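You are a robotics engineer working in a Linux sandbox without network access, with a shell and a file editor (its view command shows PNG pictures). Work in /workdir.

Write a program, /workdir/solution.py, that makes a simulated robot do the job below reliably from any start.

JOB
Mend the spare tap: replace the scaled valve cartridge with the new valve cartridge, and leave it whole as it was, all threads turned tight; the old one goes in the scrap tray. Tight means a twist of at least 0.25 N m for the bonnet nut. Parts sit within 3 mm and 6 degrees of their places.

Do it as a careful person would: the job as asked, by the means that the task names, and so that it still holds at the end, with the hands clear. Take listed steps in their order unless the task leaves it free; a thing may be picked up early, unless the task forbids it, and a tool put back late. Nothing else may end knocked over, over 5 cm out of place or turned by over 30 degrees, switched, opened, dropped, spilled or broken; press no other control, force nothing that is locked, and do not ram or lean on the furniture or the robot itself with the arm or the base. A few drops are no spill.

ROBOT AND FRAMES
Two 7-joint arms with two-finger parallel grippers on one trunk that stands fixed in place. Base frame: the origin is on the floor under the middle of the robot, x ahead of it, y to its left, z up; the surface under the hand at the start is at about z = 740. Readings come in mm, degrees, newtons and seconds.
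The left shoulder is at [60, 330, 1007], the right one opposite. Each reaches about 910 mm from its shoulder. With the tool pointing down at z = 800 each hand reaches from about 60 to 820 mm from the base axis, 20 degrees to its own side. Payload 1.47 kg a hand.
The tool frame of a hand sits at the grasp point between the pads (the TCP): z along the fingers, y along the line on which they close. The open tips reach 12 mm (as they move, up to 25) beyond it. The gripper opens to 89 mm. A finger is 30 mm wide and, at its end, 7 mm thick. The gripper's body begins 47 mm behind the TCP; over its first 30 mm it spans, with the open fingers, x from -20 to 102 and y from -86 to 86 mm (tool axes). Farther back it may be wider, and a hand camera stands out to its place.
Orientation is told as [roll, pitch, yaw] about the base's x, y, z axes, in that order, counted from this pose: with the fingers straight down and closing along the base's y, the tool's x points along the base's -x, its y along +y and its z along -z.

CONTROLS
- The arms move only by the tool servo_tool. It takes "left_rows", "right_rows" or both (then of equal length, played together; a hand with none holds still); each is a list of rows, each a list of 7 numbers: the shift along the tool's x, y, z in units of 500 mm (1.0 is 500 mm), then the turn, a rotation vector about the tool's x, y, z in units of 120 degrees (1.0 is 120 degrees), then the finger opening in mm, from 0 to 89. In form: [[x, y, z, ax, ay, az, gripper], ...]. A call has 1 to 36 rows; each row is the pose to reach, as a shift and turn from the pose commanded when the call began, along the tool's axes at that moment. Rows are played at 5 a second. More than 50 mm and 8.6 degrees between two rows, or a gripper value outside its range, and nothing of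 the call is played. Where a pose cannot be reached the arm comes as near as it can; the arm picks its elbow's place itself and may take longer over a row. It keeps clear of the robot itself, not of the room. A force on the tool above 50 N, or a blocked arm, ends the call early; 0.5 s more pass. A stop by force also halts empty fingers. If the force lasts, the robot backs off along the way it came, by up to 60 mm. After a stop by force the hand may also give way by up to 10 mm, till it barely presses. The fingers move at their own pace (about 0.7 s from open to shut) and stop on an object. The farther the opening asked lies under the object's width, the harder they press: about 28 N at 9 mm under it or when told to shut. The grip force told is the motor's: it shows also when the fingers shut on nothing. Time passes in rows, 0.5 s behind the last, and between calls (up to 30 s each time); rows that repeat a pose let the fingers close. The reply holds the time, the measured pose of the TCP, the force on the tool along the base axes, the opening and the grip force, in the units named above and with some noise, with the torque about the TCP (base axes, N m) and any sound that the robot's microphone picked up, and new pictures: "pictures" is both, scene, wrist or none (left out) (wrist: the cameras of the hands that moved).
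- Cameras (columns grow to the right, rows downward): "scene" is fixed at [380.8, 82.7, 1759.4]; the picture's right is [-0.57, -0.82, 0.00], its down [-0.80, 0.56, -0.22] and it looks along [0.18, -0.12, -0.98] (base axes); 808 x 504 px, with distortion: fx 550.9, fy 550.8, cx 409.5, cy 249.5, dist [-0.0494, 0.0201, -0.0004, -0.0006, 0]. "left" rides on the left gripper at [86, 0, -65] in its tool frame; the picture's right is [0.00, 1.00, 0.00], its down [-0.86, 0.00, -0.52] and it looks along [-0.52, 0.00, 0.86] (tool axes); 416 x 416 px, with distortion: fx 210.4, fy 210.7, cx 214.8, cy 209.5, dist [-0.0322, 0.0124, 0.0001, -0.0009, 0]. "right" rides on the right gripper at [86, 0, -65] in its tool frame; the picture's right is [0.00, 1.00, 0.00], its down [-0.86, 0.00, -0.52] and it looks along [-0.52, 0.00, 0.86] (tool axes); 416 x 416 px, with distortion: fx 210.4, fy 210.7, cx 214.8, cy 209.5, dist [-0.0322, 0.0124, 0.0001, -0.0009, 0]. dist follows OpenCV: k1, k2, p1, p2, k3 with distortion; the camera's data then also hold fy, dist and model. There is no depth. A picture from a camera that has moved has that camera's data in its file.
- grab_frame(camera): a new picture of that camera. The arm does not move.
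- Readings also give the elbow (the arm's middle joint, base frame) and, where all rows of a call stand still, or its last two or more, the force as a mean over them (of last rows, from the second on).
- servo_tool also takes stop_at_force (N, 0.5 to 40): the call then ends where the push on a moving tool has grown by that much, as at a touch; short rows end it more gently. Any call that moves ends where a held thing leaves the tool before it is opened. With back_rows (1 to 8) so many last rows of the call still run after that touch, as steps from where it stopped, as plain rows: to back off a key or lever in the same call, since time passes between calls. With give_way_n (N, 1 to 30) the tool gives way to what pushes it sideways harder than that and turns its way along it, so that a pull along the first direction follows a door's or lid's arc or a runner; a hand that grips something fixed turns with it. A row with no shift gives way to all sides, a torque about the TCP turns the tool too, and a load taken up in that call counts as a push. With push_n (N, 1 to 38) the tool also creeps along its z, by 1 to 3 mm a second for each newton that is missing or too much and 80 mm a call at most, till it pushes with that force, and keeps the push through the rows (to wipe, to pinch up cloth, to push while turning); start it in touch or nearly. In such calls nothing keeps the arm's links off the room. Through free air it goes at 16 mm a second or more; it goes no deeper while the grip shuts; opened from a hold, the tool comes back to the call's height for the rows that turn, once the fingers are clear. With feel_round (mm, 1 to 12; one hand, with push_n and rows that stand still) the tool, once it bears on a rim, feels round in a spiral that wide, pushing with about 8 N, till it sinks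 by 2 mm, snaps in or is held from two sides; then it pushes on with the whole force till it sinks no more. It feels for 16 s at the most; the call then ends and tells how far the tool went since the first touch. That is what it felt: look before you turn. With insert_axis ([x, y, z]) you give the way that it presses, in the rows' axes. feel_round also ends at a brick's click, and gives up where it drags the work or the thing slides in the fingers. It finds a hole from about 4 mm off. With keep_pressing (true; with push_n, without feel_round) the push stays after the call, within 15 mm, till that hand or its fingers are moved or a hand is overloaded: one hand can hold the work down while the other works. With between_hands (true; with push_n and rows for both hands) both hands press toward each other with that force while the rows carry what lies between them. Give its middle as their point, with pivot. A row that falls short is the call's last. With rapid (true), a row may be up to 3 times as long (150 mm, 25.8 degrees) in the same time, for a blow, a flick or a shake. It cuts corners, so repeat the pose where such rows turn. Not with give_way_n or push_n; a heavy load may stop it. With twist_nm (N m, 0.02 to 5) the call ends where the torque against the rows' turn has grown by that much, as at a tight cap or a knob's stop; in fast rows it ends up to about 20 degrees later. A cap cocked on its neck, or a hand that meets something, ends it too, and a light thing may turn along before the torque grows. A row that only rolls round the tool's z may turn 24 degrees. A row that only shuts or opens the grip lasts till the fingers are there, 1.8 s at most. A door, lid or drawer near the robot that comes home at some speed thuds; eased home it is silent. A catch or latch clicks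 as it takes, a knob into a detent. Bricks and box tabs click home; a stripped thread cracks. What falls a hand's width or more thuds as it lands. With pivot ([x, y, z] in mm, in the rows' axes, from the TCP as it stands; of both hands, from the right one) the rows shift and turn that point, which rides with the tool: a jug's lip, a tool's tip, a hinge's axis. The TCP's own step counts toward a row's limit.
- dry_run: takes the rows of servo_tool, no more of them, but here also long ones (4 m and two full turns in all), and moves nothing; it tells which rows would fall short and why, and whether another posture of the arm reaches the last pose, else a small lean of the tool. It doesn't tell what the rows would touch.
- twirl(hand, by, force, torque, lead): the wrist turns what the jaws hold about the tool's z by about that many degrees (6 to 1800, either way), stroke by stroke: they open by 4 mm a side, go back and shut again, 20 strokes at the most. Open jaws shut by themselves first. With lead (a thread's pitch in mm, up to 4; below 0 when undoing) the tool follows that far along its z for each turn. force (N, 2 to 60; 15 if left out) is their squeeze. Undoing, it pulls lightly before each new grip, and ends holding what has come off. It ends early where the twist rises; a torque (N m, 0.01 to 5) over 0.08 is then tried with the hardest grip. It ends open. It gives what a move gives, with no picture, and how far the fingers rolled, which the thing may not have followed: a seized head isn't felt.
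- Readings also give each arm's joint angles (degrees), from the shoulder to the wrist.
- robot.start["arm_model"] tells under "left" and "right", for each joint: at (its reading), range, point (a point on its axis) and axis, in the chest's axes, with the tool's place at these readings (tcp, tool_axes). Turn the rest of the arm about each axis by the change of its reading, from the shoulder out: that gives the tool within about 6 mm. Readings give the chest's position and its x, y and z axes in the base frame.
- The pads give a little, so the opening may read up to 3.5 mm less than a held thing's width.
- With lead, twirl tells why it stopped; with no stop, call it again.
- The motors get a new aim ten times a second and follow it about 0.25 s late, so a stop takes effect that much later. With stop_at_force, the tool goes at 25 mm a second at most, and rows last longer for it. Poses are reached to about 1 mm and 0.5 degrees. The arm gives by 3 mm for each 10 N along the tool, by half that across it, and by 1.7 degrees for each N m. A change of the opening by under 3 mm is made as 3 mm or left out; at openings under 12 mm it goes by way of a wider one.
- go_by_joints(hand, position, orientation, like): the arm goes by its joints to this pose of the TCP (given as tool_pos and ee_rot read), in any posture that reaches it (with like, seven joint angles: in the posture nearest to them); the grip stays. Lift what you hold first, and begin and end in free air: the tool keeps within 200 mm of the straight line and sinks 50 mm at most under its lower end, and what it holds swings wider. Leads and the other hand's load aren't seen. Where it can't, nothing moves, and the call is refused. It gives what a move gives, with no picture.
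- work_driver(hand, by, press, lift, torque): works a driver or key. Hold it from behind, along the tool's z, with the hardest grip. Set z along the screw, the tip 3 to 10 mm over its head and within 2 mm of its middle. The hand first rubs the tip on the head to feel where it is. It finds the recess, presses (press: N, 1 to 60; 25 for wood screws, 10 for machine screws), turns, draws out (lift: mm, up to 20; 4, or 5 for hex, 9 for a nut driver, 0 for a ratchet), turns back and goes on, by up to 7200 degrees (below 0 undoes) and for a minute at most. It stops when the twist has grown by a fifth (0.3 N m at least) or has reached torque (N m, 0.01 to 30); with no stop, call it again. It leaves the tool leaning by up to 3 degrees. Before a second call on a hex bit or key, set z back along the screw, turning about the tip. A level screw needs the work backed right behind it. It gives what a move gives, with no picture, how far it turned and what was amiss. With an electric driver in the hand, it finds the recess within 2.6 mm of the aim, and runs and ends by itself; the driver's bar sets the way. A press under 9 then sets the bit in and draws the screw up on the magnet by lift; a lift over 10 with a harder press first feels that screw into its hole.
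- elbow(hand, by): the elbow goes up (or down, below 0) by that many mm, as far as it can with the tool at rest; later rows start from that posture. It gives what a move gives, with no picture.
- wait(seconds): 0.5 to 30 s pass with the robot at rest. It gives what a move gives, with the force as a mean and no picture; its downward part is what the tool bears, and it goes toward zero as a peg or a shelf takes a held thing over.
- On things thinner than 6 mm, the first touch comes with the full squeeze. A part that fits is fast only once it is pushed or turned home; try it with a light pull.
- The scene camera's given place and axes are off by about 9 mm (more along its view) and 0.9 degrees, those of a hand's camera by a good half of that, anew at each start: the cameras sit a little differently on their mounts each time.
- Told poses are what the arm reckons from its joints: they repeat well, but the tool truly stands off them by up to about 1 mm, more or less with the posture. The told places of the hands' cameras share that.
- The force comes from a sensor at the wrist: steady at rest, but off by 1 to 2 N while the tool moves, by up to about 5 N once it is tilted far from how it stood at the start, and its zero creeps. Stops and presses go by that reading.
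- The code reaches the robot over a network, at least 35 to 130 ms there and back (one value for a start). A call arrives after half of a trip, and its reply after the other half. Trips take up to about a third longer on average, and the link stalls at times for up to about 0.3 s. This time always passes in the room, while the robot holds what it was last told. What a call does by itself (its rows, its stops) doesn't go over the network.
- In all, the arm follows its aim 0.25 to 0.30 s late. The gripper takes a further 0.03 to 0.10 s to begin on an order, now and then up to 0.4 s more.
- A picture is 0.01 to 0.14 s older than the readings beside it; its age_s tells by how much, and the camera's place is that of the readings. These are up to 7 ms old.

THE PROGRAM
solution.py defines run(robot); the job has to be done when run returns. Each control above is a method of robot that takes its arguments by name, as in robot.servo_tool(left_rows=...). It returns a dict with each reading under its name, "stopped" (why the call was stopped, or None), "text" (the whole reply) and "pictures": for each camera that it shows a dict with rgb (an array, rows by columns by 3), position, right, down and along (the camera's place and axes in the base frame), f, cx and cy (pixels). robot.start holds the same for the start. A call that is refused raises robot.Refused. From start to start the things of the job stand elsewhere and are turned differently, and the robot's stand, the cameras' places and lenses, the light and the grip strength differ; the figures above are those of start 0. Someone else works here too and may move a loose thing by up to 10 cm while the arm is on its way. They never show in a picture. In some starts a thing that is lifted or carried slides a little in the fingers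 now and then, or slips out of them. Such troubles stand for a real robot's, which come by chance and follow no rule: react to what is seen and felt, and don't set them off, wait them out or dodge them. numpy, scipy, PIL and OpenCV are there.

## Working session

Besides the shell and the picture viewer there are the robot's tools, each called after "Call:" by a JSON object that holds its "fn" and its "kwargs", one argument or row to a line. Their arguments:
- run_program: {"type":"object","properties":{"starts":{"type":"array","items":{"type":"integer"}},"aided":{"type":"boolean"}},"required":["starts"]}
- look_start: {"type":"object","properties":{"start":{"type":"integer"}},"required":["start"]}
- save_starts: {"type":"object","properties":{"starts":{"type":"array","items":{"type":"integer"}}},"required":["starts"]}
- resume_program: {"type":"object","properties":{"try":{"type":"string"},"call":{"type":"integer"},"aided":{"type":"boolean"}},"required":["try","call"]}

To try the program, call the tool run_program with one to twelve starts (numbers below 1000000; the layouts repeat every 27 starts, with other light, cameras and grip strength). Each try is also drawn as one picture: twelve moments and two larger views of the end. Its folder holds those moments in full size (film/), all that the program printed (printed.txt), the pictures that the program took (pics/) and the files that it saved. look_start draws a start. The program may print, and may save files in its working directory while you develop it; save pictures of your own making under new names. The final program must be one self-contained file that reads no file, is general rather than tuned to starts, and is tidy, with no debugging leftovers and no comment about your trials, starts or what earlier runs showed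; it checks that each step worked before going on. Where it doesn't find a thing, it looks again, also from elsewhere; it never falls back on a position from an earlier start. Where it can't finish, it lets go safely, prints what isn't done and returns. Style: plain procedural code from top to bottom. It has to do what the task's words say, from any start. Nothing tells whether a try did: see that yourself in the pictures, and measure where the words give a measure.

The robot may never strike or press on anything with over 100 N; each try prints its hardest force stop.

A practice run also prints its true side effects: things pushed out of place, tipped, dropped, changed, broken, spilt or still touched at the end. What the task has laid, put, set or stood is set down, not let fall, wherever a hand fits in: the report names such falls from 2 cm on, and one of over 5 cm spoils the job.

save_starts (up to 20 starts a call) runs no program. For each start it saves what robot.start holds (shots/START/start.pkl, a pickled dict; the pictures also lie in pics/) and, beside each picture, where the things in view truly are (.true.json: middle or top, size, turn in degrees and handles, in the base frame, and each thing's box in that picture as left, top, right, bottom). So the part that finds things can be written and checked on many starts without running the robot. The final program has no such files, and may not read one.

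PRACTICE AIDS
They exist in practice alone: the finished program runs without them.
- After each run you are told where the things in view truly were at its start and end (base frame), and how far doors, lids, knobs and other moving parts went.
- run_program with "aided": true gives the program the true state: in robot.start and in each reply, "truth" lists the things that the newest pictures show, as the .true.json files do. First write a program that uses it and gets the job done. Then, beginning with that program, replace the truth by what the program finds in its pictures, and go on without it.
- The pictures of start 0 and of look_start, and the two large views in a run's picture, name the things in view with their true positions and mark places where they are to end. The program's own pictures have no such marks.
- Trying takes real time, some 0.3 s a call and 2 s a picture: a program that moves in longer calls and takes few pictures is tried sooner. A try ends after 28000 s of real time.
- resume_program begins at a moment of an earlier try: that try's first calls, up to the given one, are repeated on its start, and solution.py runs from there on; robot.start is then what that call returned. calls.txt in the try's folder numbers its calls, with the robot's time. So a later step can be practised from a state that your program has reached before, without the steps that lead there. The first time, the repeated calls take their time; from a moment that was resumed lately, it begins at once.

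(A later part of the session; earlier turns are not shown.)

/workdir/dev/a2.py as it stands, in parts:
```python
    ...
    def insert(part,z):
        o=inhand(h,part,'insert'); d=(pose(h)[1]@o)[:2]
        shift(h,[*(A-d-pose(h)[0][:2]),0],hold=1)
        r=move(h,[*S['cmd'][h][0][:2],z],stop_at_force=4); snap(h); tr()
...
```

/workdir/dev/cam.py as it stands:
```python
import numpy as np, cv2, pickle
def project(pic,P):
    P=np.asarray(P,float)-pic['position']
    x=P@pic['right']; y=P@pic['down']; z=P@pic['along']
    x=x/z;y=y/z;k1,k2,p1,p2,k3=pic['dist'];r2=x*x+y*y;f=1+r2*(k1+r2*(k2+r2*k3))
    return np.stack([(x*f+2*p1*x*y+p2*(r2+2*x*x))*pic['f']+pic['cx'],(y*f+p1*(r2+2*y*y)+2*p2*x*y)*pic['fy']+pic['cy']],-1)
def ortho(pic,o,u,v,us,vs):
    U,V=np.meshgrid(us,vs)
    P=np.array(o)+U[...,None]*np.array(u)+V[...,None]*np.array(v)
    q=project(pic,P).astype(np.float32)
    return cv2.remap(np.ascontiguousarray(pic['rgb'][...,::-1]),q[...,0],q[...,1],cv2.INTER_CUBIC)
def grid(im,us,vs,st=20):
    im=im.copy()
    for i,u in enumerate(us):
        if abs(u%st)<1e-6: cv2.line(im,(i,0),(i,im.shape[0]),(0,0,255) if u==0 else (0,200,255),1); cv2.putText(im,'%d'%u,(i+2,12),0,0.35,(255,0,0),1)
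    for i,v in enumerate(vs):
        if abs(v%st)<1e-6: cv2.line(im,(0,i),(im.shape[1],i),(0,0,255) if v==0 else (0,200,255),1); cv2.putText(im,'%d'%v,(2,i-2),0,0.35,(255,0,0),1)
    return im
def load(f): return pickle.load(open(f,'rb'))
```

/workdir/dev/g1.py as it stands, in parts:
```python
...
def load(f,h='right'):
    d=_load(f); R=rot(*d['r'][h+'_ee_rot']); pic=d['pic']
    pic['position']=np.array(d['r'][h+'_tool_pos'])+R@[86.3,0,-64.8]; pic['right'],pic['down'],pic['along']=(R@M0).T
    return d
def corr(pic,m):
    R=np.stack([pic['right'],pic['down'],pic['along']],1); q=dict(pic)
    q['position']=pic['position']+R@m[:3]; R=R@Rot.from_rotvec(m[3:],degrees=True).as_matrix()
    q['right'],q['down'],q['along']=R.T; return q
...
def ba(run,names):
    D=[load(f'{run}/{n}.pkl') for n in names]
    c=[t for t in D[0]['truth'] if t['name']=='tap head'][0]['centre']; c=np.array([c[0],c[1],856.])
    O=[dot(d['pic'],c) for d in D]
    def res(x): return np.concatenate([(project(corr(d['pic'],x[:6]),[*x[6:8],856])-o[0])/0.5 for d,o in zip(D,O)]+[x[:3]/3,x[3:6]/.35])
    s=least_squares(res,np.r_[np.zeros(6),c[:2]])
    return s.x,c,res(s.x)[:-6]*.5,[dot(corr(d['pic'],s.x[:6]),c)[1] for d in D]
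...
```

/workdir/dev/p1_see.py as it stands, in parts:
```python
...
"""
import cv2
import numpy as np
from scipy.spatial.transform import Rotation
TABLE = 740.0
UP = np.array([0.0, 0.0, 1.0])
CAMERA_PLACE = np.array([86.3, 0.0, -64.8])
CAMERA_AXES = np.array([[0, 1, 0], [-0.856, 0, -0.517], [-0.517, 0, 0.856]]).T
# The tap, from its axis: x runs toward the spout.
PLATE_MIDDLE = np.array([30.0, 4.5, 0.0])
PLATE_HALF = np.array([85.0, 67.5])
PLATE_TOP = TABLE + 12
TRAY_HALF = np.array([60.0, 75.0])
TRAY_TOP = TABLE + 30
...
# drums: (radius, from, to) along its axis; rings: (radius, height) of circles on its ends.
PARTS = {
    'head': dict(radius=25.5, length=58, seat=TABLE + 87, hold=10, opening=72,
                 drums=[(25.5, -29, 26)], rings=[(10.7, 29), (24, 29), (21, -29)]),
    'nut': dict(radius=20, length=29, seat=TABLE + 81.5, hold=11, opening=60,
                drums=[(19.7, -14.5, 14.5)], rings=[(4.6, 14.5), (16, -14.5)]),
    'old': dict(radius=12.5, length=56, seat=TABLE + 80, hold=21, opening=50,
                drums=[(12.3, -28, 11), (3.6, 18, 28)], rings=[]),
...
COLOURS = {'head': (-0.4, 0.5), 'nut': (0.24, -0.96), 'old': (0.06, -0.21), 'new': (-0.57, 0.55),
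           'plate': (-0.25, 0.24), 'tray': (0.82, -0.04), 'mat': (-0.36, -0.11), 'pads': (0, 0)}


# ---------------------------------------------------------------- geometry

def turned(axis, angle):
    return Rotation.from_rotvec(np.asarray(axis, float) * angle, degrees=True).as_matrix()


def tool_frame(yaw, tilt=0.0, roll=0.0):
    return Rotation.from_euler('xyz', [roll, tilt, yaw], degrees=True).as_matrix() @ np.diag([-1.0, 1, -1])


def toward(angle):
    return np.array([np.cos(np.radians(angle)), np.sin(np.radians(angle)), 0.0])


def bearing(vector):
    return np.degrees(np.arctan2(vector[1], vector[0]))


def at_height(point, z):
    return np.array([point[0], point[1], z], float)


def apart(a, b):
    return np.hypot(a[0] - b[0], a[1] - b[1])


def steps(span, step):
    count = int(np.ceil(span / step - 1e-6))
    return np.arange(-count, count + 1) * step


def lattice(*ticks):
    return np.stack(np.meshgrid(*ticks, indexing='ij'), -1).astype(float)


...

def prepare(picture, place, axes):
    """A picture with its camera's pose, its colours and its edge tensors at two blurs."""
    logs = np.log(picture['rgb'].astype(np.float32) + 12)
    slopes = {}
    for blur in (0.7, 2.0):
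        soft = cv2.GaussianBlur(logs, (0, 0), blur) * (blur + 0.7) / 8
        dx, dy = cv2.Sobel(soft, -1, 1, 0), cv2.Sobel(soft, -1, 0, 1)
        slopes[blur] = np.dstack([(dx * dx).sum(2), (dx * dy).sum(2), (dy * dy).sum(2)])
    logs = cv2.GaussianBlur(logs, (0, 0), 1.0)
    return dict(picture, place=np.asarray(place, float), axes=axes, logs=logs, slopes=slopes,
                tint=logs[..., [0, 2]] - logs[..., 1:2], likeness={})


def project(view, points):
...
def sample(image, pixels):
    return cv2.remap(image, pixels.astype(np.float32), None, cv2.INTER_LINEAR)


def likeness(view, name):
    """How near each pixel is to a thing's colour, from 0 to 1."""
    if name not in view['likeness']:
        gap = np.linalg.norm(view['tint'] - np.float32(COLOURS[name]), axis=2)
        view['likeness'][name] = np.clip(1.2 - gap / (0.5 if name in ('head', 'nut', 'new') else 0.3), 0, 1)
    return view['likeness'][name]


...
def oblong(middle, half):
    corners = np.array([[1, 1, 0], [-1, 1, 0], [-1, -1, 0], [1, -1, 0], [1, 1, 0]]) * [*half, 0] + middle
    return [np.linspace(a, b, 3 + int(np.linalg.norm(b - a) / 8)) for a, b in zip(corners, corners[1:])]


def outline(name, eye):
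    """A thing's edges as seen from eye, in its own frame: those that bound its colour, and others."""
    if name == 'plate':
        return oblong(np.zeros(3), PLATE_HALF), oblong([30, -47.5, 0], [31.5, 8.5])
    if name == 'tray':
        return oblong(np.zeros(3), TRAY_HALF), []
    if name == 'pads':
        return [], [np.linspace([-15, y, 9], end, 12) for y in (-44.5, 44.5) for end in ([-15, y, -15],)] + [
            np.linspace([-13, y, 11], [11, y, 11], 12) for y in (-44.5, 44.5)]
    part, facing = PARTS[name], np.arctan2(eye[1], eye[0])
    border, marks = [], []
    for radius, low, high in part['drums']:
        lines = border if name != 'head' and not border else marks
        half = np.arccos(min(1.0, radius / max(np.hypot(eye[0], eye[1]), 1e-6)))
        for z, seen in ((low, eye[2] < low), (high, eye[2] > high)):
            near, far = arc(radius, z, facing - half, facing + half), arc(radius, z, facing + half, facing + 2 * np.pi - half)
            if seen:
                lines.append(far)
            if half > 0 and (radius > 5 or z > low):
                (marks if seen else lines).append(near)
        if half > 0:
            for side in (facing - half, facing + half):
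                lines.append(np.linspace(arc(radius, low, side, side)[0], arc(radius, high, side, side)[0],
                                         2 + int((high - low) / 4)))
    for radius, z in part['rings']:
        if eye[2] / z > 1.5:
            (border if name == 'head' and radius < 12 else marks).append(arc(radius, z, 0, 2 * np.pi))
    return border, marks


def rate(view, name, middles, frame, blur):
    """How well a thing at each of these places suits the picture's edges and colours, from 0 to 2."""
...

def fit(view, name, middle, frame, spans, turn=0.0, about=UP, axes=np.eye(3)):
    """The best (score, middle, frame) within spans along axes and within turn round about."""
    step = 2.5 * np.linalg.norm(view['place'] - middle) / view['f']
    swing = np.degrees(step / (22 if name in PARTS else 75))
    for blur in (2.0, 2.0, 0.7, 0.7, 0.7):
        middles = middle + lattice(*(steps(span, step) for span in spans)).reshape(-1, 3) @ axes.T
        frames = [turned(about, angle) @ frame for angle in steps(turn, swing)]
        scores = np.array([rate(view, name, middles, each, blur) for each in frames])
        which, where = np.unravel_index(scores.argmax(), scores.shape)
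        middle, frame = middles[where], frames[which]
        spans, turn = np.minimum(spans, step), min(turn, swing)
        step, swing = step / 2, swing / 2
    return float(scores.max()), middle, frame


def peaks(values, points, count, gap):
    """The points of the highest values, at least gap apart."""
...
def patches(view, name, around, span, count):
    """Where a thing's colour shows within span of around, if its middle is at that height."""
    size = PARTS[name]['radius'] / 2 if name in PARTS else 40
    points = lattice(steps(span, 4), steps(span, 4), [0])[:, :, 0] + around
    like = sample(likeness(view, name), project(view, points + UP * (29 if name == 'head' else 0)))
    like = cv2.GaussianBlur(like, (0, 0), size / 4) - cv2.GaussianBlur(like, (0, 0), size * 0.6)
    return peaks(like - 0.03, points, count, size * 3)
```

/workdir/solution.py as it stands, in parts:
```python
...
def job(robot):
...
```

```bash
cd /workdir; cat > dev/t2.py <<'E'
import sys,time,glob; sys.path.insert(0,'/workdir/dev')
from p1_see import *
import pickle
np.set_printoptions(suppress=True,precision=1,linewidth=200)
NAMES={'head':'tap head','nut':'bonnet nut','old':'scaled valve cartridge','new':'new valve cartridge'}
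def view(f,h,off):
    d=pickle.load(open(f,'rb')); r=d['r']; a=r[h+'_ee_rot']; R=tool_frame(a[2],a[1],a[0]); p=np.array(r[h+'_tool_pos'])
    return prepare(d['pic'],p+R@(CAMERA_PLACE+off),R@CAMERA_AXES),p,R,{t['name']:t for t in d['truth']},r[h+'_width']
for run in ('runs/016_start1','runs/016_start2'):
    off={}
    for h,ns in (('left',['survey_left']),('right',['survey_right','cal0','cal1','cal2','cal3','cal4'])):
        for n in ns:
            v,p,R,T,w=view(f'{run}/{n}.pkl',h,0); s,m,_=fit(v,'pads',p,R,[10,10,10],axes=R); off[h]=-R.T@(m-p); print(n,'%.2f'%s,off[h],w)
    for f in sorted(glob.glob(run+'/cal*.pkl'))+sorted(glob.glob(run+'/0*.pkl')):
        n=f.split('/')[-1][:-4]; h='left' if 'left' in n else 'right'; part=n.split('_')[-1] if n[0]=='0' else 'head'
        v,p,R,T,w=view(f,h,off[h]); o=[n]
        if 'spare tap' in T:
            t=T['spare tap']; Rt=turned(UP,t['yaw']); A=at_height(t['centre'],0)+Rt@[-30.3,-6.3,0]
            if apart(A,p)<60:
                s,m,F=fit(v,'plate',at_height(A+Rt@PLATE_MIDDLE,PLATE_TOP),Rt,[30,30,0],20)
                o+=['plate %.2f'%s,(Rt.T@(m-F@PLATE_MIDDLE-A))[:2],'%.1f'%(bearing(F[:,0])-t['yaw'])]
        if NAMES[part] in T:
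            c=np.array(T[NAMES[part]]['centre'])
            if np.linalg.norm(c-p)<200:
                held=w<PARTS[part]['radius']*2+2
                if held: s,m,F=fit(v,part,c,np.eye(3),[8,0,10],8,R[:,1],R)
                else: s,m,F=fit(v,part,c+[5,3,0],np.eye(3),[25,25,0])
                o+=['held' if held else 'free','%.2f'%s,R.T@(m-c),'tilt %.1f'%np.degrees(np.arcsin(R[:,0]@F[:,2])) if held else '','range %d'%np.linalg.norm(c-p)]
        print(*o)
E
python3 dev/t2.py
```

```text
survey_left 0.83 [ 0.8  5.3 -0.4] 88.7
survey_right 0.90 [-4.   2.9  3.2] 88.7
cal0 0.84 [-4.6  2.9  3.5] 88.7
cal1 0.85 [-4.2  2.7  3. ] 88.7
cal2 0.93 [-4.1  2.8  3.2] 88.7
cal3 0.89 [-4.2  2.9  3.6] 88.7
cal4 0.90 [-4.2  2.7  3.4] 88.7
cal0 plate 0.93 [-14.    0.1] 0.5 free 1.59 [ 1.2 -0.6 -0. ]  range 173
cal1 plate 1.36 [-1.3  0.1] -0.6 free 1.62 [ 2.2 -0.1  0. ]  range 173
cal2 plate 1.53 [-0.1 -2.1] 0.0 free 1.68 [0.9 0.1 0. ]  range 173
cal3 plate 1.18 [0.3 0.6] 0.4 free 1.50 [-0.   0.6  0. ]  range 67
cal4 plate 1.28 [ 1.3 -1.1] -0.5 free 1.66 [-0.7 -0.4  0. ]  range 67
001_right_head plate 1.28 [ 1.2 -1.3] -0.5 free 1.66 [-0.4 -0.5 -0. ]  range 67
002_right_head plate 1.35 [ 1.  -1.4] -0.1 free 1.64 [-0.1  0.6  0. ]  range 65
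003_right_head plate 1.17 [ 2.2 -1. ] -0.9 free 1.32 [-0.4  0.6  0. ]  range 10
004_right_head plate 1.57 [-0.8 -1.6] -0.6 held 1.22 [-2.1 -0.   1.8] tilt -0.8 range 10
005_right_head held 1.33 [-8.7  0.   3.7] tilt 4.4 range 10
006_right_head free 1.37 [-0.2 -0.6 -0. ]  range 90
007_right_nut plate 1.57 [ 0.7 -1.5] -0.4 free 1.41 [ 0.8  0.  -0. ]  range 68
008_right_nut plate 1.56 [ 1.  -1.1] -0.6 free 1.40 [0.4 0.6 0. ]  range 66
009_right_nut plate 1.07 [ 2.1 -0.4] 0.0 free 1.42 [ 1.2  0.9 -0. ]  range 11
010_right_nut plate 1.16 [ 1.5 -1.4] 0.0 held 1.52 [-0.3  0.   1.6] tilt -0.8 range 11
011_right_nut plate 1.57 [-1.5 -0.9] -0.8 held 1.66 [-4.7 -0.   5.4] tilt 1.4 range 11
012_right_nut held 1.70 [-0.5 -0.   1. ] tilt -1.1 range 14
013_right_nut free 1.70 [ 0.4 -0.2 -0. ]  range 94
014_right_old plate 1.54 [ 0.7 -1.2] -0.7 free 1.27 [-6.8 -0.2  0. ]  range 70
015_right_old plate 1.49 [ 0.5 -1.4] -0.4 free 1.29 [-5.7 -0.5  0. ]  range 76
016_right_old plate 1.17 [ 1.5 -0.1] 0.1 free 1.03 [-14.2  -0.3   0. ]  range 21
017_right_old plate 1.57 [-1.2 -1.2] -0.6 held 1.29 [-1.6  0.   3.6] tilt -3.4 range 21
018_right_old held 1.01 [ 6.  -0.  -4.8] tilt 6.9 range 22
019_right_old free 0.87 [ 1.1 -0.4 -0. ]  range 101
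020_left_old
021_left_old free 0.86 [-0.2 -0.3 -0.1]  range 75
022_left_old free 0.85 [-0.4 -0.2 -0.2]  range 9
023_left_old held 1.00 [ 0.   0.  -0.4] tilt 30.0 range 10
024_left_old held 1.14 [-7.  -0.   1.4] tilt 43.5 range 9
025_left_old free 1.55 [-0.4 -0.8 -0.2]  range 88
026_right_new
027_right_new free 1.48 [ 0.3 -0.5 -0. ]  range 77
028_right_new free 1.42 [-0.   0.4  0. ]  range 20
029_right_new held 1.40 [ 2.6  0.  -1.4] tilt 8.0 range 20
030_right_new plate 1.34 [ 0.9 -1. ] -0.5 held 1.31 [ 5.   0.  -2.3] tilt 7.3 range 21
031_right_new plate 1.33 [ 0.7 -0.9] -0.4 held 1.31 [ 4.9  0.  -2.3] tilt 7.5 range 21
032_right_nut plate 1.57 [-0.9 -1.1] -0.6
033_right_nut free 1.69 [ 0.7  0.2 -0. ]  range 64
034_right_nut free 1.65 [ 0.2  0.6 -0. ]  range 12
035_right_nut plate 1.60 [ 0.9 -1. ] -0.5
survey_left 0.92 [-7.9 -0.8  3.4] 88.8
survey_right 0.88 [-7.5  1.4  1.7] 88.8
cal0 0.86 [-7.8  1.4  2.2] 88.8
cal1 0.84 [-7.8  1.3  1.7] 88.8
cal2 0.87 [-8.   1.3  1.6] 88.8
cal3 0.90 [-7.5  1.4  1.7] 88.8
cal4 0.83 [-7.1  1.3  2.3] 88.8
cal0 plate 1.01 [-9.4  0.5] 1.6 free 1.17 [ 0.6 -1.6 -0. ]  range 173
cal1 plate 1.51 [-4.1 -2. ] 0.2 free 1.65 [ 1.6 -1.   0. ]  range 173
cal2 plate 1.59 [ 0.2 -3.9] 0.2 free 1.51 [ 2.9 -1.3 -0. ]  range 173
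cal3 plate 1.16 [-3.1  0. ] 0.1 free 1.67 [-0.3 -0.8  0. ]  range 66
cal4 plate 1.35 [ 1.  -2.3] -0.1 free 1.47 [ 0.6 -0.5 -0. ]  range 66
001_right_head plate 1.35 [ 1.  -2.3] -0.1 free 1.48 [ 0.1 -0.6  0. ]  range 66
002_right_head plate 1.44 [-0.6 -2.5] -0.3 free 1.54 [ 0.  -0.4  0. ]  range 64
003_right_head plate 1.17 [-1.5 -1.7] -0.6 free 1.37 [-0.8 -0.1  0. ]  range 8
004_right_head plate 1.65 [-3.5 -3.3] 0.0 held 1.21 [-2.1 -0.   1.6] tilt -0.6 range 9
005_right_head held 1.42 [-6.8  0.   3.2] tilt 3.2 range 8
006_right_head free 1.28 [ 2.4 -0.8  0. ]  range 89
007_right_nut plate 1.65 [-1.5 -2.4] 0.1 free 1.37 [ 2.1 -0.5 -0. ]  range 68
008_right_nut plate 1.61 [-0.9 -2.3] -0.3 free 1.36 [ 1.5 -0.2 -0. ]  range 65
009_right_nut plate 1.07 [ 0.5 -0.9] 0.7 free 1.44 [ 1.   0.2 -0. ]  range 10
010_right_nut plate 1.23 [ 0.6 -1.2] 0.4 held 1.50 [-1.4  0.   2.7] tilt 0.6 range 11
011_right_nut plate 1.65 [-3.4 -3.1] 0.0 held 1.67 [-4.1  0.   4.1] tilt -1.3 range 12
012_right_nut held 1.66 [-4.1  0.   4.2] tilt 1.7 range 11
013_right_nut free 1.65 [-0.1 -1.1  0. ]  range 91
014_right_old plate 1.62 [-1.3 -2.2] -0.4 free 1.29 [-5.9 -0.7 -0. ]  range 69
015_right_old plate 1.55 [-1.4 -2.2] -0.1 free 1.32 [-4.9 -0.6 -0. ]  range 75
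016_right_old plate 1.17 [-0.6 -0.9] 1.3 free 1.01 [-13.    0.1  -0. ]  range 20
017_right_old plate 1.65 [-3.7 -3.5] 0.0 held 1.26 [ 6.6  0.  -4.9] tilt 6.6 range 21
018_right_old held 0.98 [ 5.9  0.  -5.9] tilt 9.4 range 21
019_right_old free 0.74 [ 1.4 -1.2 -0. ]  range 100
020_left_old
021_left_old free 0.78 [-1.1 -0.7 -0.7]  range 76
022_left_old free 0.73 [-0.5 -0.3 -0.3]  range 8
023_left_old held 1.02 [ 4.3 -0.  -4. ] tilt 33.3 range 8
024_left_old held 1.28 [-1.3  0.   0.6] tilt 31.2 range 9
025_left_old free 1.74 [-1.1 -0.2 -0.6]  range 88
026_right_new
027_right_new free 1.42 [ 1.9 -0.6  0. ]  range 75
028_right_new free 1.40 [ 1.9 -0.2  0. ]  range 20
029_right_new held 1.42 [ 4.1  0.  -2.3] tilt 4.2 range 20
030_right_new plate 1.32 [-1.3 -2.5] -0.5 held 1.26 [ 3.3 -0.  -1.1] tilt 8.4 range 20
031_right_new plate 1.32 [-1.3 -2.3] -0.4 held 1.24 [ 3.5 -0.  -0.5] tilt 6.2 range 20
032_right_nut plate 1.65 [-3.2 -3.5] -0.4
033_right_nut free 1.65 [-0.1 -1.   0. ]  range 78
034_right_nut free 1.63 [ 0.7 -0.1  0. ]  range 11
035_right_nut plate 1.24 [ 0.1 -2.2] 0.4 held 1.71 [-5.3 -0.   5. ] tilt -0.8 range 10
```

```bash
cd /workdir; cat > dev/t3.py <<'E'
import sys,time,glob; sys.path.insert(0,'/workdir/dev')
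import g1, p1_see as P
from p1_see import *
np.set_printoptions(suppress=True,precision=1,linewidth=200)
NAMES={'head':'tap head','nut':'bonnet nut','old':'scaled valve cartridge','new':'new valve cartridge'}
V={}
for run,ty in (('runs/016_start1',-109),('runs/016_start2',-133)):
    x,c,r,rad=g1.ba(run,['cal0','cal1','cal2','cal3','cal4','002_right_head','003_right_head'])
    for f in sorted(glob.glob(run+'/cal*.pkl'))+sorted(glob.glob(run+'/0*right*.pkl')):
        d=g1.load(f); p=g1.corr(d['pic'],x[:6]); v=prepare(p,p['position'],np.stack([p['right'],p['down'],p['along']],1))
        V[f[5:-4]]=(v,{t['name']:t for t in d['truth']},np.r_[x[6:8],0],turned(UP,ty),d['r'])
def line(v,a,b,n,rng):
    pts=np.linspace(a,b,20); out=[]
    for o in rng:
        px=project(v,pts+n*o); t=px[-1]-px[0]; tx,ty=t/np.linalg.norm(t); xx,xy,yy=sample(v['slopes'][0.7],px[None])[0].T
        out.append(np.median(np.sqrt(np.abs(xx*ty*ty-2*xy*tx*ty+yy*tx*tx))))
    return rng[np.argmax(out)]
rng=np.arange(-8,8,.1)
for k,(v,T,A,R,r) in V.items():
    if 'cal' in k or any(n in k for n in ('002','003','004','007','011')):
        o=[]
        for a,b,n in (([-55,-50],[-55,60],[1,0]),([-45,-63],[20,-63],[0,1]),([-45,72],[20,72],[0,1]),([115,-55],[115,60],[1,0])):
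            o.append(line(v,A+R@[*a,752],A+R@[*b,752],R@[*n,0],rng))
        print(k,np.array(o),'eye',R.T@(v['place']-A)-[0,0,752])
E
python3 dev/t3.py
```

```text
016_start1/cal0 [-0.6 -0.9 -1.6  0.8] eye [ 54.1  60.3 309.1]
016_start1/cal1 [ 0.2  1.7  1.2 -0.9] eye [-60.3  55.2 309.7]
016_start1/cal2 [ 0.3  1.6  1.  -0.6] eye [-55.4 -60.9 309.6]
016_start1/cal3 [ 1.1 -0.8  0.7  1.3] eye [-50.7  63.8 203.9]
016_start1/cal4 [0.8 1.8 1.4 2. ] eye [-54.4 -61.2 203.8]
016_start1/002_right_head [ 1.8  1.5  1.  -1.6] eye [-82.3   2.7 201.2]
016_start1/003_right_head [ 2.2 -0.3  1.3 -7.3] eye [-82.1   2.1 146.4]
016_start1/004_right_head [0.8 1.4 0.7 0.4] eye [-69.5 -37.8 328.5]
016_start1/007_right_nut [2.1 0.9 0.8 1.1] eye [-82.6   1.2 199.5]
016_start1/011_right_nut [ 1.2  1.8  1.4 -1.1] eye [-70.6 -38.7 327.8]
016_start2/cal0 [-1.3 -0.7 -1.  -8. ] eye [ 52.1  60.4 310.1]
016_start2/cal1 [-1.  -0.3  1.3 -2.5] eye [-58.4  33.  309.8]
016_start2/cal2 [-0.1 -1.   0.8 -0.3] eye [-30.4 -77.  310.3]
016_start2/cal3 [-0.5 -1.4  0.6  1.4] eye [-50.1  62.1 203.4]
016_start2/cal4 [0.2 0.1 1.3 1.7] eye [-51.6 -60.4 203.2]
016_start2/002_right_head [-0.4 -0.4  0.8  3.3] eye [-79.1   0.3 200.8]
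016_start2/003_right_head [-0.5 -0.4  1.3  3.7] eye [-79.1   0.5 145.6]
016_start2/004_right_head [-0.8 -0.3  0.6 -1. ] eye [-59.  -34.3 328.9]
016_start2/007_right_nut [-0.8 -0.5  1.1  0.5] eye [-80.    1.4 200.8]
016_start2/011_right_nut [-0.8 -0.6  1.  -2. ] eye [-58.4 -32.8 329.3]
```

```bash
cd /workdir; python3 - <<'E'
s=open('dev/p1_see.py').read()
s=s.replace("PLATE_MIDDLE = np.array([30.0, 4.5, 0.0])\nPLATE_HALF = np.array([85.0, 67.5])","PLATE_MIDDLE = np.array([30.0, 5.0, 0.0])\nPLATE_HALF = np.array([85.0, 68.0])")
s=s.replace("""        return [], [np.linspace([-15, y, 9], end, 12) for y in (-44.5, 44.5) for end in ([-15, y, -15],)] + [
            np.linspace([-13, y, 11], [11, y, 11], 12) for y in (-44.5, 44.5)]
""","""        return [], [line for y in (-44.5, 44.5) for line in (np.linspace([-15, y, 9], [-15, y, -15], 12),
                                                             np.linspace([-13, y, 11], [11, y, 11], 12))]
""")
s=s.replace("""def fit(view, name, middle, frame, spans, turn=0.0, about=UP, axes=np.eye(3)):""","""def fit(views, name, middle, frame, spans, turn=0.0, about=UP, axes=np.eye(3)):""")
s=s.replace("""    step = 2.5 * np.linalg.norm(view['place'] - middle) / view['f']
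""","""    step = 2.5 * np.linalg.norm(views[0]['place'] - middle) / views[0]['f']
""")
s=s.replace("""        scores = np.array([rate(view, name, middles, each, blur) for each in frames])
""","""        scores = np.mean([[rate(view, name, middles, each, blur) for each in frames] for view in views], 0)
""")
s=s.replace("'mat': (-0.36, -0.11), 'pads': (0, 0)}","'mat': (-0.36, -0.11), 'wood': (0.16, -0.28)}")
s=s.replace("""PARTS = {
    'head': dict(radius=25.5, length=58, seat=TABLE + 87, hold=10, opening=72,""","""# engaged: how near to its seat it goes without force.
PARTS = {
    'head': dict(radius=25.5, length=58, seat=TABLE + 87, engaged=12, hold=10, opening=72,""")
s=s.replace("seat=TABLE + 81.5, hold","seat=TABLE + 81.5, engaged=6, hold").replace("seat=TABLE + 80, hold","seat=TABLE + 80, engaged=4, hold")
s=s.replace("""

# ---------------------------------------------------------------- geometry
""","""# The least score of a fit that counts as seeing the thing.
SEEN = {'head': 0.5, 'nut': 1.0, 'old': 0.65, 'new': 1.0, 'plate': 1.0, 'tray': 1.1, 'pads': 0.65}

SHOULDERS = {'left': np.array([60.0, 330, 1007]), 'right': np.array([60.0, -330, 1007])}
HOMES = {'left': (np.array([550.0, 450, 1090]), -60), 'right': (np.array([550.0, -450, 1090]), 60)}
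OTHER = {'left': 'right', 'right': 'left'}
BENCH = np.array([620.0, -80, TABLE])
HOVER = TABLE + 160
STAND_OFF = (-40, -115)
FINGER_TIP = 25
TIGHT = 0.38

readings = {}    # the robot's latest readings
state = {}       # the robot, the grips, the cameras' places, the map of the bench
things = {}      # name: (middle, frame) of the tap's plate, the tray and each part lying loose
held = {}        # hand: (name, offset and frame in the tool's frame, width)
mounted = set()  # the parts that are on the tap
missing = {}     # name: where it was last known to be


class Setback(Exception):
    \"\"\"Something went wrong that another attempt may mend.\"\"\"


class Failure(Exception):
    \"\"\"The job can't be finished.\"\"\"


# ---------------------------------------------------------------- geometry
""")
open('dev/p1_see.py','w').write(s)
E
cat > dev/p2_move.py <<'E'


# ---------------------------------------------------------------- the arms

def call(control, **arguments):
    reply = getattr(state['robot'], control)(**arguments)
    readings.update(reply)
    return reply


def arm_bearing(hand, point):
    return bearing(point - SHOULDERS[hand])


def wrist_turn(hand, point, yaw):
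    """The wrist's turn: 180 with the camera away from the shoulder, its stops near 0 and 360."""
    return (yaw - arm_bearing(hand, point)) % 360


def pose(hand):
    point = np.array(readings[hand + '_tool_pos'], float)
    _, tilt, yaw = readings[hand + '_ee_rot']
    return point, arm_bearing(hand, point) + wrist_turn(hand, point, yaw), tilt


def hand_frame(hand):
    roll, tilt, yaw = readings[hand + '_ee_rot']
    return tool_frame(yaw, tilt, roll)


def height(hand):
    return readings[hand + '_tool_pos'][2]


def force(hand):
    return np.array(readings[hand + '_contact_force'], float)


def spare_reach(hand, points, yaw, tilt):
    """How far the arm is from being stretched at these poses; below 0 it can't be there."""
    fingers = tool_frame(yaw, tilt)[:, 2]
    back = SHOULDERS[hand] - (points - 247 * fingers)
    sideways = back - (back @ fingers)[..., None] * fingers
    span = np.linalg.norm(back - 76 * sideways / np.linalg.norm(sideways, axis=-1, keepdims=True), axis=-1)
    return np.minimum(643 - span, span - 250)


def play(hand, rows, **options):
    """Plays rows of (point, frame, opening), and notices if a held part has been lost."""
    point, frame = pose(hand)[0], hand_frame(hand)
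    table = np.array([[*frame.T @ (goal - point) / 500,
                       *Rotation.from_matrix(frame.T @ axes).as_rotvec(degrees=True) / 120, opening]
                      for goal, axes, opening in rows])
    reply = call('servo_tool', **{hand + '_rows': table.tolist()}, **options)
    state['opening'][hand] = rows[-1][2]
    if hand in held and readings[hand + '_width'] < held[hand][3] - 8:
        name = held.pop(hand)[0]
        if apart(pose(hand)[0], tap_point()) < 20:
            mounted.add(name)
        else:
            missing[name] = pose(hand)[0]
        raise Setback(f'the {LABELS[name]} slipped out of the fingers')
    return reply


def set_opening(hand, opening):
    if abs(state['opening'][hand] - opening) > 1:
        play(hand, [(pose(hand)[0], hand_frame(hand), opening)])


def nudge(hand, shift, turn=0.0, **options):
    """Shifts the hand's aim and turns it about the vertical."""
    point, frame, shift = pose(hand)[0], hand_frame(hand), np.asarray(shift, float)
    count = max(1, int(np.ceil(np.linalg.norm(shift) / 40)))
    rows = [(point + shift * k / count, turned(UP, turn * k / count) @ frame, state['opening'][hand])
            for k in range(1, count + 1)]
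    return play(hand, rows + rows[-1:], **options)


def yield_sideways(hand, rise=0.0):
    """A small step up or down that also gives way to sideways forces."""
    return nudge(hand, at_height(np.clip(0.25 * (force(hand) - state['tare']), -1.5, 1.5), rise))


def lower(hand, z):
    """Goes straight down to z, or until a touch is felt twice at the same height."""
    for _ in range(5):
        before = height(hand)
        if not nudge(hand, UP * (z - before), stop_at_force=3.5)['stopped'] or before - height(hand) < 1:
            break


def between(start, goal):
    """Poses on the straight way from start to goal, one for each row."""
    count = max(1, int(np.ceil(max(np.linalg.norm(goal[0] - start[0]) / 40,
                                   (abs(goal[1] - start[1]) + abs(goal[2] - start[2])) / 7.5))))
    return [tuple(a + (b - a) * k / count for a, b in zip(start, goal)) for k in range(1, count + 1)]


def move(hand, point, yaw, tilt=0.0, within=5.0):
    """Goes straight to a pose through free air."""
    goal = (point, arm_bearing(hand, point) + wrist_turn(hand, point, yaw), tilt)
    for _ in range(5):
        way = between(pose(hand), goal)[:20]
        reply = play(hand, [(p, tool_frame(y, t), state['opening'][hand]) for p, y, t in way])
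        if reply['stopped']:
            raise Setback(f'the {hand} hand met something')
        off = np.linalg.norm(pose(hand)[0] - point)
        askew = Rotation.from_matrix(hand_frame(hand).T @ tool_frame(yaw, tilt)).magnitude()
        if off < within and np.degrees(askew) < max(within / 2, 0.4):
            return
    if off > 5 or np.degrees(askew) > 3:
        raise Setback(f'the {hand} hand fell short of its goal')


# ---------------------------------------------------------------- keeping clear

def tap_yaw():
    return bearing(things['plate'][1][:, 0])


def tap_point(x=0.0, y=0.0, z=HOVER):
    middle, frame = things['plate']
    return at_height(middle + frame @ (state['axis'] + [x, y, 0]), z)


def obstacles(skip=None):
    """Balls (x, y, z, radius) that cover the tap, the tray's rim and the loose parts."""
    balls = [[*BENCH - 500 * UP, 0]]
    if 'plate' in things:
        bend = np.linspace(0, np.pi, 9)
        local = [(0, 0, z, 28) for z in (25, 50, 70, 90)] + [(x, 0, 30, 16) for x in (40, 60, 80)]
        local += [(80, y, z, 9) for y, low in ((0, 50), (70, 150)) for z in range(low, 171, 15)]
        local += [(80, 35 - 35 * np.cos(a), 170 + 35 * np.sin(a), 9) for a in bend]
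        local += [(x, y, 3, 11) for x in range(-45, 106, 25) for y in np.linspace(-53, 63, 6)]
        balls += [[*tap_point(x, y, TABLE + z), radius] for x, y, z, radius in local]
    for name, (middle, frame) in things.items():
        if name == 'tray':
            balls += [[*middle + frame @ point, 8] for point in np.concatenate(oblong(-6 * UP, TRAY_HALF - 2))[::2]]
        elif name in PARTS and name != skip:
            end = frame[:, 2] * max(PARTS[name]['length'] / 2 - 0.7 * PARTS[name]['radius'], 0)
            balls += [[*middle + end * side, PARTS[name]['radius'] * 1.1] for side in (-1, 0, 1)]
    return np.array(balls)


def hand_boxes(opening, load=None):
    """Boxes (middle, half size) in the tool's frame that cover the hand and what it holds."""
    side = opening / 2
    boxes = [([0, 0, 7], [16, side + 10, 18]), ([0, 0, -22], [18, side + 25, 13]), ([0, 0, -58], [20, side + 46, 23]),
             ([0, 0, -104], [40, 55, 57]), ([-49, 0, -103], [11, 40, 25]), ([74, 0, -70], [36, 30, 26]),
             ([0, 0, -230], [55, 55, 70])]
    if load:
        part, along = PARTS[load[0]], np.abs(load[2][:, 2])
        boxes.append((load[1], along * part['length'] / 2 + np.sqrt(np.abs(1 - along ** 2)) * part['radius']))
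    return np.array(boxes, float)


def clearance(points, yaw, tilt, boxes, balls):
    """The least gap between the hand at each of these points and the obstacles."""
    local = (balls[:, :3] - np.asarray(points)[..., None, :]) @ tool_frame(yaw, tilt)
    outside = np.maximum(np.abs(local[..., None, :] - boxes[:, 0]) - boxes[:, 1], 0)
    return (np.linalg.norm(outside, axis=-1).min(-1) - balls[:, 3]).min(-1)


def travel(hand, point, yaw, tilt=0.0):
    """Goes to a pose by the shortest way that keeps clear, after the other hand has withdrawn."""
    if state['busy'] == OTHER[hand]:
        rest(OTHER[hand])
    state['busy'] = hand
    start, goal = pose(hand), (point, arm_bearing(hand, point) + wrist_turn(hand, point, yaw), tilt)
    boxes, balls = hand_boxes(readings[hand + '_width'], held.get(hand)), obstacles()
    routes = [[goal]]
    top = max(start[0][2], point[2])
    for z in sorted({top, max(top, HOVER), max(top, TABLE + 290)}):
        halfway = (start[0] + point) / 2
        vias = [halfway] + [halfway + far * toward(angle) for far in (70, 140, 220) for angle in range(0, 360, 45)]
        for via in vias:
            up, over = (at_height(start[0], z), *start[1:]), (at_height(point, z), *goal[1:])
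            for turn_by in (start, goal):
                middle = (at_height(via, z), *turn_by[1:])
                routes += [[middle, goal], [up, middle, over, goal]]

    def length(route):
        return sum(np.linalg.norm(b[0] - a[0]) + 10 for a, b in zip([start] + route, route))

    def gap(route):
        poses = [each for a, b in zip([start] + route, route) for each in between(a, b)]
        if any(spare_reach(hand, *each) < 0 or not 12 < each[1] - arm_bearing(hand, each[0]) < 348 for each in poses[:-1]):
            return -99
        return min(clearance(*each, boxes, balls) for each in poses)

    wanted = min(25, clearance(*start, boxes, balls) - 2, clearance(*goal, boxes, balls) - 2)
    routes.sort(key=length)
    route = next((each for each in routes if gap(each) >= wanted), None) or max(routes, key=gap)
    if gap(route) < min(wanted, 5):
        raise Setback(f'no clear way for the {hand} hand')
    for each in route:
        if len(between(pose(hand), each)) > 1 or np.linalg.norm(pose(hand)[0] - each[0]) > 2:
            move(hand, *each)


def take_home_posture(hand):
    point, yaw = HOMES[hand]
    side = 1 if hand == 'right' else -1
    like = [side * arm_bearing(hand, point), 10, 0, 85, 0, 85, side * (180 - wrist_turn(hand, point, yaw))]
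    call('go_by_joints', hand=hand, position=point.tolist(), orientation=[0, 0, yaw], like=list(map(float, like)))


def rest(hand):
    """Withdraws a hand to its place high at the side."""
    if state['busy'] == hand:
        travel(hand, *HOMES[hand])
        take_home_posture(hand)
        state['busy'] = None


# ---------------------------------------------------------------- finding things

def look(camera):
    picture = call('grab_frame', camera=camera)['pictures'][camera]
    if camera == 'scene':
        return prepare(picture, picture['position'], np.stack([picture[key] for key in ('right', 'down', 'along')], 1))
    frame = hand_frame(camera)
    return prepare(picture, pose(camera)[0] + frame @ state['lens'][camera], frame @ CAMERA_AXES)


def calibrate(hand):
    """Learns where a hand's camera truly sits from how it shows the open finger pads."""
    set_opening(hand, 89)
    point, yaw = HOMES[hand]
    for turn in (0, 0.5, 1):
        if turn:
            travel(hand, point, yaw * (1 + turn))
        frame = hand_frame(hand)
        view = look(hand)
        score, seen, _ = fit([view], 'pads', pose(hand)[0], frame, [13, 13, 13], axes=frame)
        if score > SEEN['pads']:
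            state['lens'][hand] = CAMERA_PLACE - frame.T @ (seen - pose(hand)[0])
            view['place'] = pose(hand)[0] + frame @ state['lens'][hand]
            return view
    raise Failure(f'the {hand} camera does not show the fingers')


def overviews():
    """Pictures of the whole bench, from one place after another."""
    for hand in HOMES:
        rest(hand)
    yield look('scene')
    for hand, y in (('right', -40), ('right', -340), ('left', 240)):
        travel(hand, np.array([560.0, y, TABLE + 340]), 180, 30)
        yield look(hand)


def search(view, name, z, turn, around=BENCH, span=520):
    """The best fit of a thing that stands level, among the patches of its colour."""
    places = patches(view, name, at_height(around, z), span, 4)
    if name in PARTS:
        places = [place for place in places if apart(place, things['plate'][0]) > 90]
    fits = [fit([view], name, place, np.eye(3), [15, 15, 0] if name in PARTS else [55, 55, 0], turn) for place in places]
    return max(fits, key=lambda found: found[0], default=(0, None, None))


def find_on_bench(name, z, turn, views):
    for view in itertools.chain(views, overviews()):
        score, middle, frame = search(view, name, z, turn)
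        if score > SEEN[name]:
            things[name] = middle, frame
            missing.pop(name, None)
            return view
    raise Failure(f'the {LABELS[name]} was not found')


def find_tap(views):
    """Finds the tap's plate; while the head is on, it tells which end of the plate is which."""
    view = find_on_bench('plate', PLATE_TOP, 180, views)
    if 'head' in mounted:
        middle, frame = things['plate']
        things['plate'] = middle, max((frame, turned(UP, 180) @ frame), key=lambda each: fit(
            [view], 'head', at_height(middle - each @ PLATE_MIDDLE, PARTS['head']['seat']), np.eye(3), [8, 8, 0])[0])


def map_bench(views):
    """For a lattice of spots: how deep each lies within the mat and within the bare bench top."""
    spots = lattice(np.arange(200, 900, 5), np.arange(-600, 600, 5), [TABLE])[:, :, 0]

    def depth(*names):
        seen = np.max([sample(likeness(view, name), project(view, spots)) for view in views for name in names], 0)
        mask = cv2.morphologyEx((seen > 0.65).astype(np.uint8), cv2.MORPH_CLOSE, np.ones((3, 3), np.uint8))
        return 5 * cv2.distanceTransform(np.pad(mask, 1), cv2.DIST_L2, 5)[1:-1:4, 1:-1:4].ravel()

    state['bench'] = spots[::4, ::4].reshape(-1, 3), depth('mat'), depth('mat', 'wood')


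def within(name, half, point):
    middle, frame = things[name]
    return bool((np.abs((frame.T @ (point - middle))[:2]) < half).all())


def floor_at(point):
    if within('plate', PLATE_HALF, point):
        return PLATE_TOP
    return TABLE + 4 if within('tray', TRAY_HALF, point) or apart(point, state['spares']) < 60 else TABLE


def viewpoint(hand, target, distance, unlike=None):
    """A pose with the target well in the camera's view, turned away from the yaw unlike."""
    boxes, balls = hand_boxes(89), obstacles()
    options = []
    for tilt, extra, turn in itertools.product((0, 30), (0, 70, 150), range(45, 316, 30)):
        yaw = arm_bearing(hand, target) + turn
        sight = CAMERA_PLACE + (distance + extra) * np.array([-0.4, 0, 0.92])
        point = target - tool_frame(yaw, tilt) @ sight
        if spare_reach(hand, point, yaw, tilt) > 0 and 30 < wrist_turn(hand, point, yaw) < 330 \
                and clearance(point, yaw, tilt, boxes, balls) > 25:
            swing = abs(turn - 180) / 4 if unlike is None else 2 * abs(abs((yaw - unlike + 180) % 360 - 180) - 120)
            options.append((extra + 2 * tilt + swing, (point, yaw, tilt)))
    return min(options, key=lambda option: option[0], default=(0, None))[1]


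def view_of(target, distance, count=1):
    """Up to count pictures of a place from different sides, by whichever hand gets there."""
    for hand in sorted(HOMES, key=lambda each: apart(SHOULDERS[each], target) - 150 * (each == state['busy'])):
        views, place = [], viewpoint(hand, target, distance)
        while place and len(views) < count:
            set_opening(hand, 89)
            travel(hand, *place)
            views.append(look(hand))
            place = viewpoint(hand, target, distance, place[1])
        if views:
            return views
    return []


def study(views, name, place):
    """The best fit of a part near a place: standing, lying or upside down."""
    part, floor = PARTS[name], floor_at(place)
    ways = [(part['length'] / 2, np.eye(3), 0), (part['radius'], turned([0, 1, 0], 90), 180)]
    if name in ('head', 'nut'):
        ways.append((part['length'] / 2, turned([0, 1, 0], 180), 0))
    return max((fit(views, name, at_height(place, floor + z), frame, [45, 45, 0], turn) for z, frame, turn in ways),
               key=lambda found: found[0])


def changes(view, before):
    """Places where the bench differs between two pictures of the fixed camera."""
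    gap = view['logs'] - before['logs']
    gap = np.linalg.norm(gap - np.median(gap, (0, 1)), axis=2)
    points = lattice(steps(330, 4), steps(560, 4), [18])[:, :, 0] + BENCH
    return peaks(cv2.GaussianBlur(sample(gap, project(view, points)), (0, 0), 3) - 0.08, points, 10, 60)


def likely_places(name):
    """Places where a missing part may be: round where it was, and then all over the bench."""
    last = at_height(missing[name], TABLE + 20)
    for view in view_of(last, 310):
        yield from patches(view, name, last, 170, 1) if name != 'old' else []
    for view in overviews():
        places = patches(view, name, BENCH + 20 * UP, 520, 2) if name != 'old' else []
        if view['fixed']:
            places = changes(view, state['first view']) + places
        yield from sorted(places, key=lambda place: apart(place, last))


def locate(name):
    """Finds a part that has been moved or has fallen, and how it lies."""
    things.pop(name, None)
    known = [tap_point()] + [middle for other, (middle, _) in things.items() if other in PARTS]
    tried = []
    for place in likely_places(name):
        if any(apart(place, each) < 25 for each in known + tried):
            continue
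        tried.append(place)
        views = view_of(place, 200, 2)
        if views:
            score, middle, frame = study(views, name, place)
            if score > SEEN[name] and all(apart(middle, each) > 25 for each in known):
                things[name] = middle, frame
                del missing[name]
                return
    raise Failure(f'the {LABELS[name]} was not found')
E
cat > dev/p3_job.py <<'E'


# ---------------------------------------------------------------- picking up and setting down

def stands(name):
    return things[name][1][2, 2] > 0.9


def grip_point(name, yaw, tilt):
    """Where to grip a loose part; a negative tilt is the grip for tipping it up by a quarter turn."""
    part, (middle, frame) = PARTS[name], things[name]
    lying = abs(frame[2, 2]) < 0.5
    rise = 0 if lying else part['hold'] * (1 if tilt == 0 else 0.45)
    fingers = FINGER_TIP * np.cos(np.radians(tilt)) + 15 * abs(np.sin(np.radians(tilt)))
    point = at_height(middle, max(middle[2] + rise, floor_at(middle) + fingers + 1))
    if tilt < 0:
        point -= toward(yaw) * max(0, 29 - (part['length'] / 2 if lying else part['radius']))
    return point


def grip_opening(name):
    return PARTS[name]['opening'] + (0 if stands(name) else 6)


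def choose_grip(hand, name, tilt):
    """The yaw at which this hand can best take a loose part with this tilt, if there is one."""
    middle, frame = things[name]
    liked = arm_bearing(hand, middle) + 180 if tilt else tap_yaw()
    if abs(frame[2, 2]) > 0.5:
        yaws = liked + np.arange(0, 360, 15)
    else:
        yaws = bearing(frame[:, 2]) + np.array([180] if tilt < 0 else [180, 0])
    boxes, balls = hand_boxes(grip_opening(name)), obstacles(skip=name)
    options = []
    for yaw in yaws:
        way = grip_point(name, yaw, tilt) + np.outer([0, 30, 65], UP)
        gap = clearance(way, yaw, tilt, boxes, balls).min()
        if gap > 0 and spare_reach(hand, way, yaw, tilt).min() > 0 and 25 < wrist_turn(hand, middle, yaw) < 335:
            options.append((abs((yaw - liked + 180) % 360 - 180) - 10 * min(gap, 20), yaw))
    return min(options, default=(0, None))[1]


def recheck(hand, name, span):
    """Looks at a loose part once more and notes where it is; it may have been moved."""
    middle, frame = things[name]
    score, middle, frame = fit([look(hand)], name, middle, frame, [span, span, 0], 0 if abs(frame[2, 2]) > 0.5 else 15)
    if score < SEEN[name] * (1.8 if name == 'head' and stands(name) else 0.85):
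        missing[name] = things.pop(name)[0]
        raise Setback(f'the {LABELS[name]} is not where it was')
    things[name] = middle, frame


def take_hold(hand, name, middle, frame):
    """Shuts the fingers on a part and tells whether they hold it."""
    state['tare'] = force(hand)
    set_opening(hand, 0)
    width, tool = readings[hand + '_width'], hand_frame(hand)
    if abs(width - 2 * PARTS[name]['radius']) > 5:
        set_opening(hand, PARTS[name]['opening'])
        return False
    held[hand] = name, tool.T @ (middle - pose(hand)[0]) * [1, 0, 1], tool.T @ frame, width
    return True


def pick(hand, name, yaw, tilt):
    set_opening(hand, grip_opening(name))
    travel(hand, grip_point(name, yaw, tilt) + 65 * UP, yaw, tilt)
    recheck(hand, name, 40 if stands(name) else 12)
    point = grip_point(name, yaw, tilt)
    move(hand, point + 65 * UP, yaw, tilt, within=1.5)
    lower(hand, point[2])
    blocked = height(hand) > point[2] + 5
    if not blocked:
        recheck(hand, name, 6)
        move(hand, at_height(grip_point(name, yaw, tilt), height(hand)), yaw, tilt, within=0.7)
    if blocked or not take_hold(hand, name, *things[name]):
        missing[name] = things.pop(name)[0]
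        raise Setback(f'the fingers missed the {LABELS[name]}')
    del things[name]
    nudge(hand, 45 * UP)


def release_point(hand, spots, yaw, tilt):
    """Where the tool is when the part that it holds rests on these spots."""
    name, offset, frame, _ = held[hand]
    tool = tool_frame(yaw, tilt)
    steep = abs((tool @ frame)[2, 2])
    rise = steep * PARTS[name]['length'] / 2 + np.sqrt(abs(1 - steep ** 2)) * PARTS[name]['radius']
    return spots + rise * UP - tool @ offset


def set_down(hand, spot, yaw, tilt):
    name, offset, frame, _ = held[hand]
    point = release_point(hand, spot, yaw, tilt)
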